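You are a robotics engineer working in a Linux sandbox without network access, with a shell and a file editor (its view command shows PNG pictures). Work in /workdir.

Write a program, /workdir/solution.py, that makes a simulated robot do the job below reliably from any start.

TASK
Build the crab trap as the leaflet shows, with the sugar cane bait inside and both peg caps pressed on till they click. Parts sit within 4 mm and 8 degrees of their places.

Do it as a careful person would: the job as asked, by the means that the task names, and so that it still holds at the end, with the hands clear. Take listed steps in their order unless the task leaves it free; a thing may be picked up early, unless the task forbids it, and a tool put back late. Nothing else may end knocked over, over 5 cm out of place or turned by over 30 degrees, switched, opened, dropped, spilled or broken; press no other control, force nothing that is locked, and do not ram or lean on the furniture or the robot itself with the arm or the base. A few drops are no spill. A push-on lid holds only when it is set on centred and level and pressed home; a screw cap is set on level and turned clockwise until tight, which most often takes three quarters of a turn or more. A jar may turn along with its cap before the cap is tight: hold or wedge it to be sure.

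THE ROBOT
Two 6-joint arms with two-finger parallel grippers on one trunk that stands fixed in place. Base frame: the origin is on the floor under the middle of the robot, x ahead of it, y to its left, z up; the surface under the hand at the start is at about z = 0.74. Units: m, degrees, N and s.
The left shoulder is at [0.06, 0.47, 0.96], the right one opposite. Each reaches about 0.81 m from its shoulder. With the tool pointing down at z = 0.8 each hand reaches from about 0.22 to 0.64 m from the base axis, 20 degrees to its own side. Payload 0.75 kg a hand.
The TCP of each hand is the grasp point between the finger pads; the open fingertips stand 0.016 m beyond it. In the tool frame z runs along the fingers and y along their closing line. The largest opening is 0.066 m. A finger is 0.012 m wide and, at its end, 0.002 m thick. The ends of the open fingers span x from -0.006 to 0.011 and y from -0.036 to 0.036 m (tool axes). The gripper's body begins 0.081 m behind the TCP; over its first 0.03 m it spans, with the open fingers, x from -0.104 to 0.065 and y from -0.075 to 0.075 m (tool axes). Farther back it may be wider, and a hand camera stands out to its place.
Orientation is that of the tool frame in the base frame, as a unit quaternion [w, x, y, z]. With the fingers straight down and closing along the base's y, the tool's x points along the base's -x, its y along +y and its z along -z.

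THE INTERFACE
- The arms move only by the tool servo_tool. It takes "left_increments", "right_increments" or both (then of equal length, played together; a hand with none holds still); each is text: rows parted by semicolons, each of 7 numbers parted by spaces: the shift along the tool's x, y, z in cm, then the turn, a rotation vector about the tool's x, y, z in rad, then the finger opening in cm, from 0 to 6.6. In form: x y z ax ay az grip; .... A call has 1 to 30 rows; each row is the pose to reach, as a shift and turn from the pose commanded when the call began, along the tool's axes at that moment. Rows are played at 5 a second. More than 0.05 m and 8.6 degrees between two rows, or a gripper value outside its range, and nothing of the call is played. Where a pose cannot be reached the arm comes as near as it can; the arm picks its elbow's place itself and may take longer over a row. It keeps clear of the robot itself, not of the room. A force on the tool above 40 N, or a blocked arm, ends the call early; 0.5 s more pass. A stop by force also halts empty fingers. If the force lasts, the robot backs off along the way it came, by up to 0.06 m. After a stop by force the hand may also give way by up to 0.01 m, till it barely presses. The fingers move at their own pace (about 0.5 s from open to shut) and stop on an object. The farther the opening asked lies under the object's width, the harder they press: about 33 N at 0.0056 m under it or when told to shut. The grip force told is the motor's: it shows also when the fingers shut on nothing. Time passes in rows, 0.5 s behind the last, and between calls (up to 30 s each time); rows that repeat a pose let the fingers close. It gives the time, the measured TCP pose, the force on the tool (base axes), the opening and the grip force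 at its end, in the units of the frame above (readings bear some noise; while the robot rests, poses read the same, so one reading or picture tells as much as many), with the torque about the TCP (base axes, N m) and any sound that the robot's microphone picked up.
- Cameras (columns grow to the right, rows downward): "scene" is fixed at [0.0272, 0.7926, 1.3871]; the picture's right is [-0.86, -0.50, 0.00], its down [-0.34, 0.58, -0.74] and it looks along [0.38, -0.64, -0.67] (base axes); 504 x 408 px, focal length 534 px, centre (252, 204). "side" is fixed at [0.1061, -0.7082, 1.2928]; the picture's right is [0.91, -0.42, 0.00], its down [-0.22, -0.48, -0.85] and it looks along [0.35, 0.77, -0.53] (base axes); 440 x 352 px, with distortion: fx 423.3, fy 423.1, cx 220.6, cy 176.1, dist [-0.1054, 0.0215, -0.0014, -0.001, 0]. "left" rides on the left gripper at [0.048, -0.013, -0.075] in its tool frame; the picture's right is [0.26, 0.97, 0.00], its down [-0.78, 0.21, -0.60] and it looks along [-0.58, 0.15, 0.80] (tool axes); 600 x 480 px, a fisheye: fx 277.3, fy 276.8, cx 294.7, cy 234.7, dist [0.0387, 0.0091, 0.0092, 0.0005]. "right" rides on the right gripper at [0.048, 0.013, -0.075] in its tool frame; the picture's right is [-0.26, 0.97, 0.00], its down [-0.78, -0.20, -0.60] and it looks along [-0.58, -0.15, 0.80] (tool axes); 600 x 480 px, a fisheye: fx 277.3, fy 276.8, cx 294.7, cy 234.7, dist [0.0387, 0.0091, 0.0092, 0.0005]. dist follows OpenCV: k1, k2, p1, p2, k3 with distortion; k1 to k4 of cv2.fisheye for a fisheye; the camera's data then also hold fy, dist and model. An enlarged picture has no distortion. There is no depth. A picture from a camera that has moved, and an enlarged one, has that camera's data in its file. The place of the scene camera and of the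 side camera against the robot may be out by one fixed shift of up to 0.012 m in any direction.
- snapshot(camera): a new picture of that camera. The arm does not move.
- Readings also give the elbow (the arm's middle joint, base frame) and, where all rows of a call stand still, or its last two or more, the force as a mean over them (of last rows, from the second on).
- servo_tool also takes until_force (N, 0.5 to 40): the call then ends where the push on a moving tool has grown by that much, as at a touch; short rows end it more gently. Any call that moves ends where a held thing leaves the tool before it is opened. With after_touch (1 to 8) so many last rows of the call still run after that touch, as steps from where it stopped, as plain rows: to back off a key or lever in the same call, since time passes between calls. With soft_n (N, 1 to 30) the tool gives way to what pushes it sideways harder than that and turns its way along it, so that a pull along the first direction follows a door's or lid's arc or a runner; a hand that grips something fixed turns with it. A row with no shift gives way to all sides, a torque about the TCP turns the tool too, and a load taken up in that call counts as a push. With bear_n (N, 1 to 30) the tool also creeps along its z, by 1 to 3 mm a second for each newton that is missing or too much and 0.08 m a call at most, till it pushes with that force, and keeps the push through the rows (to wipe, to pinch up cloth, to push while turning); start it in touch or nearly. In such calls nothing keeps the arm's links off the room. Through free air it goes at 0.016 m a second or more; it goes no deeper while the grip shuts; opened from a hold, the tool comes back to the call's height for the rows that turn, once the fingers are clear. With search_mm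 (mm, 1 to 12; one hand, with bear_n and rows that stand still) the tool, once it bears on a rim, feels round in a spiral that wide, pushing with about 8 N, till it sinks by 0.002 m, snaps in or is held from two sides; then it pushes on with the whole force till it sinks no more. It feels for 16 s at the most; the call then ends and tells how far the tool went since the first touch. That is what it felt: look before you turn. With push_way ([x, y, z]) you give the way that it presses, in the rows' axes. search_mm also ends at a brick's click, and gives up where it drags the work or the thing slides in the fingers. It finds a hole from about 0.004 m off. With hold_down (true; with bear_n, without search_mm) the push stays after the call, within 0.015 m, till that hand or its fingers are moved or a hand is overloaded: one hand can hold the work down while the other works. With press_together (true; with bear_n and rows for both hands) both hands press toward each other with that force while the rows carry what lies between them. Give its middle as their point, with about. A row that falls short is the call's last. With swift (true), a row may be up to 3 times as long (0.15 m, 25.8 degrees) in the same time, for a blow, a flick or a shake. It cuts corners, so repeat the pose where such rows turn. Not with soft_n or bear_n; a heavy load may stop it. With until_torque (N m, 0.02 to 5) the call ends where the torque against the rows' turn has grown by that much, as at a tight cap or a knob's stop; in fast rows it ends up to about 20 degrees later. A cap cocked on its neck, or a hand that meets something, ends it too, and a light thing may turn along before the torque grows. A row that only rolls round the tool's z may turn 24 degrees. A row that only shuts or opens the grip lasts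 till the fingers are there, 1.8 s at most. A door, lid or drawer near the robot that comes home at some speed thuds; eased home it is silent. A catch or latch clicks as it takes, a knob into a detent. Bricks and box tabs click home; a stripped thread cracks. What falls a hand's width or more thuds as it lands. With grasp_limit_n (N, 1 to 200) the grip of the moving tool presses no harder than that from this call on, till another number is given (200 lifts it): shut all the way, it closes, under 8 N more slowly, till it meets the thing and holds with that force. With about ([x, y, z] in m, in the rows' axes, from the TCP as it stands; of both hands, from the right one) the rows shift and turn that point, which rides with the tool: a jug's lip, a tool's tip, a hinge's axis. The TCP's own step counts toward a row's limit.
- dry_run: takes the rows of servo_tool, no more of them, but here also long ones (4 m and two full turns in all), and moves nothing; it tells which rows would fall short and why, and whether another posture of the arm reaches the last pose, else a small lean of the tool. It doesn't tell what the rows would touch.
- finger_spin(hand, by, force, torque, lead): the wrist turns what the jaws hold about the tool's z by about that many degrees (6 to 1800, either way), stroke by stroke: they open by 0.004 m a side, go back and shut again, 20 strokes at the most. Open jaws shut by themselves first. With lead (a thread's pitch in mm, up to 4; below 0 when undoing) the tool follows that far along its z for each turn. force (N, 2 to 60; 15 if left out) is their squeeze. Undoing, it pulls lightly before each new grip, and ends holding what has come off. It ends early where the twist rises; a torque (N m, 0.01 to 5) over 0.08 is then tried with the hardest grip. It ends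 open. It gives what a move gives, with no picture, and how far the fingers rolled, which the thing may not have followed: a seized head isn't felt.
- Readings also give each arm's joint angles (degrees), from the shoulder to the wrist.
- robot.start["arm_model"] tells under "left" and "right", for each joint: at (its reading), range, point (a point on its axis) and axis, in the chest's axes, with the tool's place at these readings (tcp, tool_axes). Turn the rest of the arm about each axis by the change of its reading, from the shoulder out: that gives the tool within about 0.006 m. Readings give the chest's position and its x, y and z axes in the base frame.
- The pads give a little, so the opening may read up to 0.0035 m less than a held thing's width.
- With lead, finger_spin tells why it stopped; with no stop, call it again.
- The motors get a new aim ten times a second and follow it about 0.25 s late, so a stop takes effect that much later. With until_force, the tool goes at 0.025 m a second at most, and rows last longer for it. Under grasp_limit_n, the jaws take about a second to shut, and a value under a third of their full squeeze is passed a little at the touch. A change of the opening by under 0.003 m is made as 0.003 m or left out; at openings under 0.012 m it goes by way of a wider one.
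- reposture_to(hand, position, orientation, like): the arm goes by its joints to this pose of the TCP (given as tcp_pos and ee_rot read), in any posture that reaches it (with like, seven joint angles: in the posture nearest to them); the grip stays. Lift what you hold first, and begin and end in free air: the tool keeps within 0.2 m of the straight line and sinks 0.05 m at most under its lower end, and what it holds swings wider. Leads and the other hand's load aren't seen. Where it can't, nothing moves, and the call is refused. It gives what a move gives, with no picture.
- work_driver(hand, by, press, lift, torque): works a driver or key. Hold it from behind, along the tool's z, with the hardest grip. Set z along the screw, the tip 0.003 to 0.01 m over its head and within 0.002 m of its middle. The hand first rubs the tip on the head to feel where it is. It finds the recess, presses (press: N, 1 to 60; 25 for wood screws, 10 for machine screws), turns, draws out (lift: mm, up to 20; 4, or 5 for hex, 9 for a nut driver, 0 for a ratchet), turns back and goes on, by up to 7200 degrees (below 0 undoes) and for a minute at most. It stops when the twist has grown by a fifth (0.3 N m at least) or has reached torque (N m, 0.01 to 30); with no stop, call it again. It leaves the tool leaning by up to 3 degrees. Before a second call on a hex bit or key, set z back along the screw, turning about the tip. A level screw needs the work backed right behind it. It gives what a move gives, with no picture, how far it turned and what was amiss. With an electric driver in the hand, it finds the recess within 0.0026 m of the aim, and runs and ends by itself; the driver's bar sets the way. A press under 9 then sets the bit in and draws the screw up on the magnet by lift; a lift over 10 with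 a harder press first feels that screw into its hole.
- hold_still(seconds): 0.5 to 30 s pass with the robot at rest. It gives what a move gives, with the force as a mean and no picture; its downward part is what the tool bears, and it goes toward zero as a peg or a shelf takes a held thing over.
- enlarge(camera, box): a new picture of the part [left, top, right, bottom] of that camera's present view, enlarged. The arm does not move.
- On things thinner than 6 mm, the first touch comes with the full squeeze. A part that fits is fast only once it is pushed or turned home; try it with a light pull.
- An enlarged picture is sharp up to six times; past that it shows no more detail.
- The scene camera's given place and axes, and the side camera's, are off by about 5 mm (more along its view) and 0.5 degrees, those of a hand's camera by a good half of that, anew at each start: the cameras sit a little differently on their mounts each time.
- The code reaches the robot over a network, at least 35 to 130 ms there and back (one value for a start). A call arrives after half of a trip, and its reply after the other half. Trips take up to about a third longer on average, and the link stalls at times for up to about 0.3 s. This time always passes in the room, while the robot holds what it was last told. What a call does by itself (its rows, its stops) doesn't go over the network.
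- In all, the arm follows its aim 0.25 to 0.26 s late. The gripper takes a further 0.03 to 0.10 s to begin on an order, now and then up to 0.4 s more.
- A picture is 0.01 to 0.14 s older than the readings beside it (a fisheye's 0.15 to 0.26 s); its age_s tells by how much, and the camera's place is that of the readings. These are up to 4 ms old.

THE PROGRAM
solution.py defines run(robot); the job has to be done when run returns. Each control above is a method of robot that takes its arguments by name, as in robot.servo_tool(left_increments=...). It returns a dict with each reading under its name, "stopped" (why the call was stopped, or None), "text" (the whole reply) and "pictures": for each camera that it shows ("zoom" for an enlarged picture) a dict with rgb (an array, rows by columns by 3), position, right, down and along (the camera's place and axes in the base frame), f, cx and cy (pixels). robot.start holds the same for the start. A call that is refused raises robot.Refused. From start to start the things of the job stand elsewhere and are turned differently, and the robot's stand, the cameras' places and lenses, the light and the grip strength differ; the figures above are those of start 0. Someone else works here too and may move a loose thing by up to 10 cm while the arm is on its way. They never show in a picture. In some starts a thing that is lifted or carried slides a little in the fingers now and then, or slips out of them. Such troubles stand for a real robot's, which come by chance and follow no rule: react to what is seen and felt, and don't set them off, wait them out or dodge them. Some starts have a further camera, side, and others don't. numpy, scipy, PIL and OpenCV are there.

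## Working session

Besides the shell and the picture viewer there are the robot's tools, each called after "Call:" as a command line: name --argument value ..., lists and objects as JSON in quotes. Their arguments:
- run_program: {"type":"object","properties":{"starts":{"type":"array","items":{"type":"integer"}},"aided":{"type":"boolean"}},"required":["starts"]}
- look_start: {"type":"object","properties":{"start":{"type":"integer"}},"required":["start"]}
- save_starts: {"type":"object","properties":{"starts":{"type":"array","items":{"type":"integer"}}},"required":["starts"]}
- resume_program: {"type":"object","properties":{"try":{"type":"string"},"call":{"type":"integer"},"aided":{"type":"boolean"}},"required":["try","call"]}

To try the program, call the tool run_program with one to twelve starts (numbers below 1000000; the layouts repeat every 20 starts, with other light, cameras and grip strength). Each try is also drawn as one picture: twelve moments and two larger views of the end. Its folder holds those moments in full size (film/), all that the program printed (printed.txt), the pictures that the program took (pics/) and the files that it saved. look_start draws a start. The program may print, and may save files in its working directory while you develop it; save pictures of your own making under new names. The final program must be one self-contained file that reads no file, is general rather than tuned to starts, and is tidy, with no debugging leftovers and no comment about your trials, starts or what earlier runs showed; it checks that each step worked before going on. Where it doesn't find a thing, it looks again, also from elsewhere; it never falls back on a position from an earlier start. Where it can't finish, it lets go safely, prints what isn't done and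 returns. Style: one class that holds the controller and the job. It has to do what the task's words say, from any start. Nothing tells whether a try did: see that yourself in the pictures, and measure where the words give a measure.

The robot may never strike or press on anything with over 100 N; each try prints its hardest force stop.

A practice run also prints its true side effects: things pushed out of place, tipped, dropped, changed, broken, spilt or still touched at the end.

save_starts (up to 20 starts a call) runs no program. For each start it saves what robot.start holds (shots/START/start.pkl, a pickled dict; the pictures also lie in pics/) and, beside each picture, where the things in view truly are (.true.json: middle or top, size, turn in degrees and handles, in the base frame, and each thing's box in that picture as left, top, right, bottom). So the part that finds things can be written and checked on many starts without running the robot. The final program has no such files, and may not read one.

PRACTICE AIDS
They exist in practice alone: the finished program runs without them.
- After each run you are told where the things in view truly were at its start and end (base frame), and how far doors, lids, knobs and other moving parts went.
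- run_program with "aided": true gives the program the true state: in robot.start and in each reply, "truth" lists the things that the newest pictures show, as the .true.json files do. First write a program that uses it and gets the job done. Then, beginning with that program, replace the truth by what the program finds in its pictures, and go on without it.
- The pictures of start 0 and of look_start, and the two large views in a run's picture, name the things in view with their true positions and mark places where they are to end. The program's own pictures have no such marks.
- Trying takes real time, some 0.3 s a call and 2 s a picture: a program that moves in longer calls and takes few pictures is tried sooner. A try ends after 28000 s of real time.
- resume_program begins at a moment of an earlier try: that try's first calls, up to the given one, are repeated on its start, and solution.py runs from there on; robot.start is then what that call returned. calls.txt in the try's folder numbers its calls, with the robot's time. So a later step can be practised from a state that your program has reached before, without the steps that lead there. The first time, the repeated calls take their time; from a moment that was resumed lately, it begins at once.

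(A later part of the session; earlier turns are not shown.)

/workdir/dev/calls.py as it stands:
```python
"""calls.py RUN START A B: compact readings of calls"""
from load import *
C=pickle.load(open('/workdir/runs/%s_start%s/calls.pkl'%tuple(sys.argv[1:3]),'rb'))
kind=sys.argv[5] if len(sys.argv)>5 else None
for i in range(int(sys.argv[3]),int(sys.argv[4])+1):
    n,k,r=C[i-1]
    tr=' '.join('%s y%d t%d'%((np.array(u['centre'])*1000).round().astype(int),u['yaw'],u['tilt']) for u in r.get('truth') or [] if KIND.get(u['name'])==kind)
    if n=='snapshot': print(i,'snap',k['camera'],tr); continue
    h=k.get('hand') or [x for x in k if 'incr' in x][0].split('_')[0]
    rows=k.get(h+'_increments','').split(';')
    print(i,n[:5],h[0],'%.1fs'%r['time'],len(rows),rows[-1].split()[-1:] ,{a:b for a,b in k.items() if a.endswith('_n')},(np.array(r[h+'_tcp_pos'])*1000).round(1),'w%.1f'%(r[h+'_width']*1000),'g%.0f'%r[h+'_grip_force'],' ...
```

Call:
resume_program --try "040_start155" --call 178 --aided true

```text
start 155: the program ran to its end; ended at 448 s after 145 calls; force stops 0; side effects: none; picture: runs/047_start155/film.png
truly, at the start (base frame, m): trap frame middle [0.511, 0.091, 0.806], turned 163.0 degrees; sugar cane bait middle [0.521, 0.246, 0.76], turned 48.0 degrees; side board middle [0.488, -0.135, 0.785], turned -90.0 degrees; side board middle [0.55, -0.135, 0.785], turned -90.0 degrees; wire grille middle [0.612, -0.077, 0.785], turned 0.0 degrees; trap roof middle [0.587, 0.409, 0.753], turned -89.0 degrees; drop door middle [0.612, -0.193, 0.818], turned 0.0 degrees; lever rest middle [0.38, 0.543, 0.771], turned -70.0 degrees; trap lever middle [0.486, 0.419, 0.764], turned -90.0 degrees; trigger stick middle [0.43, 0.377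, 0.807], turned -90.0 degrees; peg cap middle [0.625, 0.555, 0.75], turned 21.0 degrees; peg cap middle [0.377, 0.49, 0.75], turned -29.0 degrees
truly, at the end (base frame, m): trap frame middle [0.378, -0.076, 0.806], turned -88.0 degrees; sugar cane bait middle [0.376, -0.013, 0.776], turned 121.0 degrees; side board middle [0.332, -0.078, 0.793], turned -88.0 degrees; side board middle [0.425, -0.074, 0.793], turned -88.0 degrees; wire grille middle [0.375, 0.036, 0.793], turned -88.0 degrees; trap roof middle [0.587, 0.409, 0.753], turned -89.0 degrees; drop door middle [0.612, -0.193, 0.818], turned 0.0 degrees; lever rest middle [0.38, 0.543, 0.771], turned -70.0 degrees; trap lever middle [0.486, 0.419, 0.764], turned -90.0 degrees; trigger stick middle [0.43, 0.377, 0.807], turned -90.0 degrees; peg cap middle [0.625, 0.555, 0.75], turned 21.0 degrees; peg cap middle [0.377, 0.49, 0.75], turned -29.0 degrees; hummingbird feeder leaflet middle [0.771, -0.067, 0.873], turned 90.0 degrees
```

```bash
cd /workdir; cp /tmp/final_039.py solution.py; grep -v '^$' runs/047_start155/printed.txt | cut -c1-170 | head -60; python3 dev/calls.py 047 155 230 256 | cut -c1-200
```

```text
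[178] ROUTE 23 [448.4 76.4] -5.17
[181] LOOK l trap 885 0.73/0.8/1 frame 663 0.74/0.8/2 <frame 0.88/886 0.88/885> 
[183] LOOK l trap 747 0.73/0.8/1 frame 569 0.74/0.8/3 
[187] LOOK l trap 619 0.76/0.8/0 frame 516 0.75/0.8/0 
[187]   dragged [380 12] -94 astray 12 twist -0.2 [-0.4 0] F [5 -12 -3]
[189] LOOK l trap 624 0.75/0.8/0 frame 526 0.75/0.8/0 
[189]   dragged [381 37] -94 astray 11 twist -0.2 [-0.6 -0.1] F [5 -11 0]
[191] LOOK l trap 622 0.75/0.8/0 frame 522 0.75/0.8/1 
[191]   dragged [383 64] -94 astray 8 twist -0.4 [-0.7 -0.2] F [6 -10 0]
[193] LOOK l trap 626 0.75/0.8/0 frame 531 0.74/0.8/1 
[193]   dragged [384 88] -94 astray 6 twist -0.6 [-0.8 -0.2] F [5 -10 0]
[195] LOOK l trap 645 0.76/0.8/0 frame 547 0.75/0.8/0 
[195]   dragged [388 110] -88 astray 20 twist 0.9 [-1.1 -0.3] F [6 -8 0]
[197] LOOK l trap 502 0.73/0.8/6 frame 405 0.75/0.8/1 board 37 0.49/1.0/0!! 
[197]   dragged [391 111] -89 astray 63 twist 9.8 [-2.1 0.3] F [-16 15 14]
[201] LOOK l trap 758 0.72/0.8/0 frame 531 0.73/0.8/0 board 56 0.46/1.0/0!! 
[201] ROUTE 14 [450.3 86.6] 7.61
[203] LOOK l trap 670 0.78/0.7/0 frame 488 0.77/0.7/1 <frame 0.93/669 0.78/617> 
[205] LOOK l trap 618 0.76/0.8/0 frame 500 0.75/0.8/2 
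[208] LOOK l trap 589 0.76/0.8/1 frame 460 0.75/0.7/3 
[208]   dragged [403 121] -83 astray 16 twist 0.8 [0.3 0.5] F [8 -6 -3]
[210] LOOK l trap 531 0.74/0.8/3 frame 399 0.73/0.8/3 
[210]   dragged [417 131] -72 astray 41 twist 6.4 [-0.7 0.6] F [8 -6 -4]
[214] LOOK l trap 668 0.77/0.7/0 frame 482 0.76/0.7/1 
[214] ROUTE 11 [453.1 83.6] 7.69
[216] LOOK l trap 887 0.75/0.8/0 frame 675 0.75/0.8/1 <frame 0.95/882 0.94/881> 
[218] LOOK l trap 776 0.76/0.8/0 frame 588 0.76/0.8/2 
[221] LOOK l trap 582 0.75/0.7/3 frame 455 0.74/0.7/0 grille 33 0.73/0.1/0!! 
[221]   dragged [427 120] -65 astray 38 twist 6.8 [1.7 0.2] F [-9 11 6]
[225] LOOK l trap 838 0.75/0.8/0 frame 618 0.75/0.8/1 
[225] ROUTE 10 [451 71.7] -0.67
[227] LOOK l trap 883 0.77/0.8/0 frame 669 0.76/0.8/0 <frame 0.95/883 0.95/884> 
[229] LOOK l trap 772 0.76/0.9/0 frame 608 0.76/0.9/1 
[232] LOOK l trap 524 0.74/0.7/5 frame 433 0.75/0.7/0 grille 55 0.66/0.1/0!! 
[232]   dragged [436 113] -59 astray 48 twist 8.2 [1.3 0.3] F [-8 10 5]
[236] LOOK l trap 820 0.76/0.8/1 frame 592 0.74/0.8/3 
[236] ROUTE 21 [388.1 -79.1] -90.78
[239] LOOK r trap 755 0.73/0.9/0 frame 476 0.71/0.9/1 <frame 0.88/755 0.78/728> 
[241] LOOK r trap 658 0.75/1.0/0 frame 419 0.73/1.0/0 
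[245] LOOK r trap 619 0.73/1.0/0 frame 395 0.74/1.0/0 board 62 0.49/0.7/0!! 
[245]   dragged [420 123] -73 astray 9 twist -1.5 [-0.3 0.1] F [12 13 -2]
[247] LOOK r trap 627 0.74/1.0/1 frame 389 0.76/1.0/1 board 61 0.44/0.8/0!! 
[247]   dragged [401 112] -84 astray 5 twist 0.1 [-0.1 -0.3] F [7 12 -4]
[249] LOOK r trap 610 0.74/1.0/0 frame 389 0.76/1.0/1 board 61 0.43/0.8/1!! 
[249]   dragged [385 91] -90 astray 5 twist 0.0 [-0.1 -0.3] F [7 16 -3]
[251] LOOK r trap 612 0.75/1.0/1 frame 393 0.76/1.0/1 grille 45 0.69/0.1/0!! 
[251]   dragged [380 70] -89 astray 13 twist -0.1 [0.1 -0.4] F [6 15 -3]
[253] LOOK r trap 616 0.75/1.0/0 frame 391 0.76/1.0/0 board 62 0.47/0.8/0!! 
[253]   dragged [378 43] -89 astray 15 twist -0.2 [0 -0.4] F [4 14 -4]
[255] LOOK r trap 617 0.75/1.0/0 frame 393 0.76/1.0/0 board 62 0.49/0.9/0!! 
[255]   dragged [379 20] -89 astray 13 twist -0.3 [0.1 -0.4] F [5 13 -2]
[257] LOOK r trap 616 0.75/1.0/2 frame 394 0.76/1.0/3 
[257]   dragged [380 -5] -89 astray 13 twist -0.3 [0.2 -0.5] F [4 12 -3]
[259] LOOK r trap 612 0.75/1.0/4 frame 393 0.76/1.0/10 
[259]   dragged [380 -28] -89 astray 13 twist -0.3 [0.5 -0.4] F [3 12 -2]
[261] LOOK r trap 614 0.75/1.0/1 frame 391 0.76/1.0/2 board 64 0.50/0.9/0!! 
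[261]   dragged [381 -54] -89 astray 11 twist -0.3 [0.3 -0.4] F [3 12 0]
[263] LOOK r trap 614 0.74/1.0/0 frame 387 0.76/1.0/0 board 65 0.47/0.9/0!! 
[263]   dragged [381 -78] -89 astray 12 twist -0.4 [0.1 -0.5] F [4 11 -1]
[267] LOOK r trap 750 0.74/0.9/2 frame 470 0.75/0.9/6 
230 servo l 321.5s 4 ['0.00000'] {'grasp_limit_n': 200} [334.9 205.1 822.2] w23.9 g33 F [ 2. -1.  5.]  
231 servo l 323.3s 6 ['0.00000'] {} [337.4 187.9 821.8] w25.5 g32 F [-8. 10.  5.]  
232 snap left [ 666 -527  851] y90 t2
233 servo l 324.7s 1 ['0.00000'] {} [337.4 187.8 821.8] w25.5 g33 F [ 1. -0. -1.]  
234 servo l 325.9s 3 ['3.60000'] {} [337.3 187.7 821.9] w36.5 g0 F [ 1. -1. -1.]  
235 servo l 328.3s 9 ['3.60000'] {} [337.9 187.2 871.5] w36.5 g0 F [ 0. -0. -5.]  
236 snap left [ 666 -527  851] y90 t2
237 servo l 334.8s 13 ['3.60000'] {} [ 285.   466.5 1078.4] w36.5 g0 F [ 4. -1.  2.]  
238 servo r 339.7s 21 ['4.30000'] {} [452.   -0.3 921.3] w42.9 g0 F [-10. -12.  -2.]  
239 snap right [771 -67 873] y90 t0 [447 650 757] y-90 t0 [500 650 757] y-90 t0
240 servo r 343.4s 7 ['4.30000'] {} [451.1  -1.3 867. ] w42.9 g0 F [1. 2. 3.]  
241 snap right [771 -67 873] y90 t0 [447 650 757] y-90 t0 [500 650 757] y-90 t0
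242 servo r 344.6s 1 ['4.30000'] {} [452.1  -1.9 866.4] w42.9 g0 F [2. 2. 4.]  
243 servo r 346.3s 4 ['0.00000'] {'grasp_limit_n': 200} [452.6  -2.8 865.6] w23.9 g33 F [4. 5. 6.]  
244 servo r 348.9s 10 ['0.00000'] {} [405.3   6.  864.8] w23.9 g33 F [12. 13. -2.]  
245 snap right [771 -67 873] y90 t0 [447 650 757] y-90 t0 [500 650 757] y-90 t0
246 servo r 352.0s 10 ['0.00000'] {} [362.   -1.1 864.4] w23.9 g33 F [ 7. 12. -4.]  
247 snap right [447 650 757] y-90 t0 [771 -67 873] y90 t0 [500 650 757] y-90 t0
248 servo r 354.7s 8 ['0.00000'] {} [334.4 -19.3 864.2] w23.9 g33 F [ 7. 16. -3.]  
249 snap right [447 650 757] y-90 t0 [500 650 757] y-90 t0 [771 -67 873] y90 t0
250 servo r 357.2s 7 ['0.00000'] {} [330.1 -40.5 864.3] w23.9 g33 F [ 6. 15. -3.]  
251 snap right [447 650 757] y-90 t0 [500 650 757] y-90 t0 [771 -67 873] y90 t0
252 servo r 359.9s 8 ['0.00000'] {} [329.  -68.1 864.2] w23.9 g33 F [ 4. 14. -4.]  
253 snap right [447 650 757] y-90 t0 [500 650 757] y-90 t0
254 servo r 362.4s 7 ['0.00000'] {} [329.8 -91.6 864.2] w23.9 g33 F [ 5. 13. -2.]  
255 snap right [447 650 757] y-90 t0 [500 650 757] y-90 t0 [771 -67 873] y90 t0
256 servo r 364.8s 7 ['0.00000'] {} [ 330.9 -117.2  864.5] w23.9 g33 F [ 4. 12. -3.]  
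```

```bash
cd /workdir; grep -v '^$' runs/047_start155/printed.txt | cut -c1-170 | sed -n '60,140p'; python3 dev/calls.py 047 155 192 202 | cut -c1-200; echo; grep -v '^$' runs/045*/printed.txt | cut -c1-170 | head -30; sed -n '95,175p' src/g_frame.py
```

```text
[267] LOOK r trap 750 0.74/0.9/2 frame 470 0.75/0.9/6 
[267] WAY grille right 18 grip [20 -2 72] [-0.26 0.27 -0.93]
[269] LOOK r trap 136 0.62/1.0/2 frame 74 0.48/1.0/1!! 
[271] LOOK r trap 45 0.65/1.0/1 frame 26 0.53/1.0/1 
[273] took [-2.3 2 0 -0.3 0 0.2]
[287] LOOK l trap 451 0.69/0.7/5 frame 318 0.70/0.7/3 board 44 0.45/0.9/0!! grille 148 0.68/1.0/3 | slid [0 0.1 -0.1] err [0.7 -0.7 -0.7]
[288] LOOK r trap 496 0.78/0.7/3 frame 213 0.72/0.7/1 grille 103 0.77/0.8/2 | slid [0.1 1 -0.2] err [0.3 -0.9 -0.8]
[288]   off [-2.1 -0.7 118.3 -0.3 0.2 -0.4]
[290] LOOK l trap 423 0.68/0.8/1 (w 423 0.68/1) frame 306 0.68/0.8/2 board 29 0.37/0.8/0!! grille 140 0.70/1.0/1 | slid [0.1 0.9 -0.2] err [1.2 -0.6 -0.6]
[291] LOOK r trap 484 0.77/0.8/1 frame 187 0.73/0.8/2 grille 105 0.79/0.9/1 | slid [0.1 1.1 -0.3] err [0.8 -0.7 -0.7]
[291]   off [-0.3 -1 103.2 -0.4 -0.1 0.2]
[293]   rub 1.7 [0 1] at [-0.4 1.7 2.1] F [8 17 1]
[294]   rub 0.4 [0 -1] at [-0.6 -1.4 -0.2] F [8 17 1]
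[295]   rub -0.9 [0 1.1] at [-1.5 0.9 0.3] F [-6 -12 -1]
[296]   rub -2.2 [0 -1.1] at [0.7 -1.5 -3.5] F [2 3 3]
[297]   rub -3.5 [0 1.6] at [1 0.3 -3.9] F [3 6 -2]
[298]   rub -4.8 [0 -0.7] at [0.6 -1.6 -8.6] F [9 17 1]
[299] LOOK l trap 401 0.70/0.8/1 frame 291 0.68/0.8/1 grille 132 0.74/1.0/2 | slid [0.2 1.1 -0.4] err [1.9 -0.9 -0.9]
[300] LOOK r trap 465 0.78/0.7/2 frame 175 0.72/0.7/5 grille 106 0.78/0.9/1 | slid [0.2 1.1 -0.4] err [1.2 -1 -0.8]
[300]   off [0.2 -1.6 90.3 -0.5 -0.1 0.2]
[302] LOOK l trap 380 0.68/0.7/0 frame 278 0.66/0.7/1 grille 131 0.74/1.0/0 | slid [0.2 1.1 -0.3] err [1.1 -0.4 -0.8]
[303] LOOK r trap 449 0.78/0.7/1 frame 158 0.75/0.7/3 grille 106 0.80/0.9/1 | slid [0.2 1.1 -0.3] err [0.6 -0.4 -0.8]
[303]   off [1.9 0.1 84.3 0.1 -0.1 -0.3]
[305]   rub 2.0 [3 0] at [3.1 -0.6 0.5] F [0 -1 2]
[306]   rub 0.7 [-3.1 0] at [-2.9 -0.7 0.7] F [6 9 0]
[307]   rub -0.6 [3.2 0] at [2 0 -0.1] F [6 15 4]
[308]   rub -1.9 [-3.3 0] at [-1.2 -0.1 -0.9] F [-1 0 2]
[309]   rub -3.2 [3.4 0.8] at [1.9 -0.2 -3.3] F [0 0 2]
[310]   rub -4.5 [-3.5 0.8] at [-1 -0.2 -5.1] F [-2 -4 3]
[311] LOOK l trap 351 0.71/0.8/0 frame 251 0.71/0.8/0 grille 115 0.77/1.0/1 | slid [0.1 1 -0.6] err [0.5 -0.8 -0.8]
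[312] LOOK r trap 428 0.79/0.6/2 frame 148 0.74/0.7/3 grille 105 0.74/0.9/16 (w 105 0.76/6) | slid [0.1 1 -0.5] err [0.5 0.2 -0.8]
[312]   off [-1.1 -0.7 71.3 -0.4 0 0]
[317] LOOK l trap 180 0.67/0.8/1 (w 179 0.67/0) frame 174 0.67/0.8/0 grille 45 0.78/1.0/3 | slid [0.1 1.2 -1] err [1.2 -0.7 -0.8]
[318] LOOK r trap 323 0.75/0.3/0 frame 126 0.77/0.3/2 grille 106 0.75/1.0/1 | slid [0 1.3 -0.4] err [1.2 -0.7 -0.6]
[318]   off [-1 0.8 1.2 0.2 0.2 -0.1]
[322] LOOK l trap 456 0.71/0.7/2 frame 265 0.69/0.7/1 board 19 0.49/0.8/0!! 
[323] LOOK r trap 654 0.71/0.4/1 frame 282 0.73/0.4/2 
[323] PLACED grille True [-0.4 0.5 0.6 -0.1 -0.2 0] err [-0.8 -0.9 -0.1] 447s
192 servo l 264.3s 7 ['0.00000'] {} [341.3 208.6 821.6] w23.6 g32 F [  5. -10.   0.]  
193 snap left [ 666 -527  851] y90 t2 [769 357 873] y-90 t0
194 servo l 266.5s 6 ['0.00000'] {} [333.8 226.  821.3] w23.9 g33 F [ 6. -8.  0.]  
195 snap left [ 666 -527  851] y90 t2 [447 650 757] y-90 t0 [769 357 873] y-90 t0
196 servo l 269.2s 8 ['0.00000'] {} [338.3 228.1 820.8] w25.8 g33 F [-16.  15.  14.]  
197 snap left [ 666 -527  851] y90 t2 [769 357 873] y-90 t0 [447 650 757] y-90 t0
198 servo l 270.5s 1 ['0.00000'] {} [338.1 228.2 820.9] w25.8 g33 F [-1. -0.  0.]  
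199 servo l 271.7s 3 ['3.60000'] {} [338.2 228.3 820.9] w35.7 g0 F [ 0. -0. -1.]  
200 servo l 274.1s 9 ['3.60000'] {} [337.7 227.9 871.1] w35.7 g0 F [ 0. -0. -6.]  
201 snap left [ 666 -527  851] y90 t2 [769 357 873] y-90 t0
202 servo l 279.5s 8 ['4.30000'] {} [432.  225.9 879.3] w42.9 g0 F [-0. -0.  3.]  

[178] ROUTE 23 [448.4 76.4] -5.17
[181] LOOK l trap 883 0.72/0.8/1 frame 662 0.72/0.8/3 <frame 0.86/884 0.86/883> 
[183] LOOK l trap 773 0.73/0.8/0 frame 625 0.73/0.8/2 
[186] LOOK l trap 657 0.75/0.8/0 frame 547 0.75/0.8/1 
[186]   dragged [380 12] -94 astray 11 twist -0.1 [-0.1 -0.3] F [5 -11 -4]
[188] LOOK l trap 641 0.75/0.8/0 frame 539 0.74/0.8/1 
[188]   dragged [382 39] -94 astray 9 twist -0.2 [-0.3 -0.4] F [5 -11 -4]
[190] LOOK l trap 642 0.76/0.8/0 frame 539 0.75/0.8/0 
[190]   dragged [382 62] -94 astray 10 twist -0.2 [-0.4 -0.4] F [5 -10 -5]
[192] LOOK l trap 639 0.75/0.8/0 frame 542 0.75/0.8/0 
[192]   dragged [383 88] -94 astray 8 twist -0.2 [-0.6 -0.5] F [6 -9 -4]
[194] LOOK l trap 660 0.76/0.8/1 frame 562 0.76/0.8/1 
[194]   dragged [388 109] -88 astray 18 twist 0.2 [-0.6 -0.6] F [5 -10 -5]
[196] LOOK l trap 520 0.75/0.8/4 frame 428 0.74/0.8/0 
[196]   dragged [393 109] -88 astray 60 twist 8.5 [0 0] F [-13 11 9]
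[200] LOOK l trap 765 0.72/0.8/1 frame 537 0.72/0.8/2 board 51 0.47/1.0/0!! 
[200] ROUTE 18 [381.5 -94.9] -87.81
[202] LOOK l trap 895 0.73/0.8/0 frame 646 0.74/0.8/1 <frame 0.88/894 0.88/893> 
[204] LOOK l trap 790 0.74/0.8/0 frame 637 0.75/0.8/1 
[207] LOOK l trap 668 0.76/0.8/0 frame 558 0.76/0.8/2 
[207]   dragged [404 97] -93 astray 21 twist -1.0 [0.6 0.3] F [-9 14 6]
[209] LOOK l trap 657 0.76/0.8/1 frame 567 0.75/0.8/2 
[209]   dragged [403 65] -94 astray 14 twist -0.8 [1 0.4] F [-8 14 6]
[211] LOOK l trap 675 0.75/0.7/1 frame 560 0.74/0.7/1 
[211]   dragged [404 39] -94 astray 15 twist -0.9 [1.3 0.5] F [-7 14 4]
[213] LOOK l trap 677 0.75/0.7/0 frame 558 0.74/0.7/0 
[213]   dragged [404 14] -94 astray 14 twist -1.1 [1.5 0.5] F [-8 14 4]
[215] LOOK l trap 675 0.75/0.8/0 frame 553 0.75/0.8/1 
[215]   dragged [384 -7] -86 astray 8 twist -1.2 [1.9 0.5] F [9 -4 -4]
[217] LOOK l trap 670 0.76/0.8/1 frame 543 0.75/0.8/1 
            route = [goal]
            while before[route[0]] >= 0:
                route.insert(0, before[route[0]])
            frame.pose = poses[goal]
            way = self.best_way(steps[0])
            frame.pose = poses[route[0]]
            if way and (len(route) == 1 or self.best_drag(poses[route])):
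                return poses[route]
        raise Trouble("there is no place for the frame within reach", self.loose(steps[0])[0])

    def best_drag(self, route):
        """The arm and grip that take the frame farthest along a route, and how many poses far."""
        frame = self.all("frame")[0]
        grips, obstacles, best = self.grips(frame), self.obstacles(*self.trap()), (np.inf, None)
        for arm, costs in zip(self.arms, self.taking_costs(frame, grips)):
            for index in np.argsort(costs)[:min(60, np.isfinite(costs).sum())]:
                tools = route @ grips.taking[index]
                along = self.strain(arm, tools, 0, 28)
                along += self.crowding(self.room(arm, tools, hand_balls(42), obstacles), 8.0)
                spin = joint_angles(arm.hand, tools)[:, 5]
                usable = np.isfinite(along) & (abs(np.diff(spin, prepend=spin[0])) < 90)
                count = np.argmin(np.r_[usable, False])
                if count > 1:
                    twist = self.leverage(route[:count - 1], route[1:count], grips.taking[index])
                    cost = (costs[index] + 0.3 * along[:count].max() + 8 * (count < len(route))
                            - 2 * count + 5 * twist.mean())
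                    if cost < best[0]:
                        best = (cost, (arm, grips.taking[index], count))
        return best[1]

    @staticmethod
    def leverage(starts, ends, grip):
        """How hard the bench's friction twists a grip on each step, as an arm in 100 mm."""
        steps = inverse(starts) @ ends
        x, y, spin = steps[:, 0, 3], steps[:, 1, 3], 75 * steps[:, 1, 0]
        twist = (75 * spin - grip[0, 3] * y + grip[1, 3] * x) / (length(np.c_[x, y, spin]) + 1e-9)
        return abs(twist) / 100

    def drag(self, arm, grip, route):
        """Takes the frame by a post and slides it along a route, with a look at every stretch.

        The soft arm is led ahead by as much as it lags, and a stretch that fell short is repeated.
        It lets go early where the post twists in the fingers, and gives the poses that are left.
        """
        frame = self.all("frame")[0]
        self.close_on(arm, frame, grip, GRIPS["frame"][0])
        first = hold = inverse(frame.pose) @ self.where(arm.tool)
        lag, repeats = 4.0, 0
        try:
            while len(route) > 1:
                tools = np.r_[frame.pose[None], route[1:3]] @ hold
                route, goal = route[len(tools) - 1:], tools[-1, :3, 3].copy()
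                ahead = unit(goal - tools[-2, :3, 3])
                tools[-1, :3, 3] += lag * ahead
                self.follow(arm, self.paced(arm, self.angles(arm, tools), 7.0), rest=1)
                short = ahead @ (goal - self.where(arm.tool)[:3, 3])
                lag = np.clip(lag + 0.7 * short, 0, 24)
                self.attach(frame, None, level(self.where(arm.tool) @ inverse(hold), TABLE),
                            (2, 2, 0.05, 0.02, 0.02, 4), self.where(arm.tool)[:3, 3])
                seen = self.look(arm, frame)[0]
                hold = inverse(frame.pose) @ self.where(arm.tool)
                hold[2, 3] = first[2, 3]
                self.note("dragged", arm, route[0], hold, first)
                if seen is False or self.astray(frame.pose, route[0]) > 28:
                    break
                if abs(heading(hold @ inverse(first))) > 9:
                    break
                if short > 9 and len(route) == 1 and repeats < 2:
                    route, repeats = np.r_[route, route], repeats + 1
        finally:
            self.relax(arm)
            self.let_go(arm)
            self.doubt(frame, (2, 2, 0, 0, 0, 2))
            self.withdraw(arm, 50)
        self.confirm(arm, frame)
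        return len(route)

    @staticmethod
    def astray(pose, goal):
        """How far the frame's farthest corner is from where it should be."""
        foot = corners((-125, 125, -60, 60, 0, 0))
```

```bash
cd /workdir; python3 dev/calls.py 047 155 270 288 | cut -c1-140; cat dev/m7.py; cat dev/mk.sh; cat dev/s.sh
```

```text
270 servo r 384.1s 7 ['2.70000'] {} [611.5 -98.5 824.3] w27.0 g0 F [2. 2. 3.]  
271 snap right [771 -67 873] y90 t0 [ 972 -177  750] y90 t0 [447 650 757] y-90 t0 [ 666 -527  851] y90 t2
272 servo r 385.3s 1 ['2.70000'] {} [610.8 -98.4 822.8] w27.0 g0 F [-16. -11.   2.]  
273 servo r 387.9s 4 ['0.00000'] {'grasp_limit_n': 8} [608.5 -94.9 822.9] w10.3 g7 F [1. 0. 2.]  
274 servo r 388.9s 2 ['0.00000'] {} [606.  -93.3 827.8] w9.9 g6 F [-5. -3. -5.]  
275 servo r 389.9s 2 ['0.00000'] {} [606.6 -93.  828.3] w9.9 g5 F [18. 12. -3.]  
276 servo r 390.9s 2 ['0.00000'] {} [605.9 -93.3 831.5] w9.5 g5 F [17. 12. -3.]  
277 servo r 392.4s 2 ['0.00000'] {} [605.7 -93.5 837.1] w9.5 g7 F [ 3.  3. -4.]  
278 servo r 393.4s 2 ['0.00000'] {} [605.7 -93.6 839.2] w9.5 g6 F [-4.  0. -6.]  
279 servo r 394.9s 2 ['0.00000'] {} [609.3 -96.7 849.4] w7.6 g5 F [-3. -2. -4.]  
280 servo r 396.0s 2 ['0.00000'] {} [608.3 -96.2 849.3] w7.6 g6 F [-10.  -6.   1.]  
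281 servo r 397.0s 2 ['0.00000'] {} [607.6 -96.9 849.9] w7.6 g6 F [-7. -6. -4.]  
282 servo r 398.0s 2 ['0.00000'] {} [608.3 -95.8 859.4] w7.6 g6 F [-1. -1. -5.]  
283 servo r 399.2s 3 ['0.31000'] {'grasp_limit_n': 200} [609.1 -94.3 861.7] w7.2 g18 F [13.  8. -2.]  
284 servo r 406.5s 30 ['0.31000'] {} [ 435.7  -65.5 1096.6] w7.2 g18 F [8. 7. 2.]  
285 servo r 412.8s 28 ['0.31000'] {} [354.   39.4 947.6] w7.2 g18 F [0. 1. 3.]  
286 servo l 416.4s 15 ['6.60000'] {} [327.  168.9 988.4] w66.1 g0 F [ 0. -0.  4.]  
287 snap left 
288 snap right 
def main(b):
    b.build()
#!/bin/bash
# mk.sh main.py : solution.py = core + harness + main
cd /workdir; cat src/[a-x]_*.py dev/harness.py "$@" > solution.py; python3 -m py_compile solution.py && wc -l solution.py
#!/bin/bash
# s.sh RUN START : short log on few lines
python3 /workdir/dev/sum.py $1 $2 | grep -v 'dragged\|SURVEY\|FOUND\|CPU\|   \[[0-9]*\] ! servo_tool  stopped' | python3 -c "
import sys,re
out=[]
for l in sys.stdin:
    l=l.strip()
    m=re.match(r'\[(\d+)\] REVIEW (\w+) \[(.*?)\]',l)
    if m:
        v=[abs(float(x)) for x in m.group(3).split()]
        if max(v[:3])<10 and max(v[3:])<.3: continue
    l=re.sub(r'ROUTE (\d+) .*',r'R\1',l); l=re.sub(r'the commanded pose.*','',l)
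    if l.startswith('=='): out.append('\n')
    out.append(l[:${3:-130}]+' |')
print(' '.join(out))
"
```

```bash
cd /workdir; bash dev/mk.sh dev/m7.py
```

```text
2535 solution.py
```

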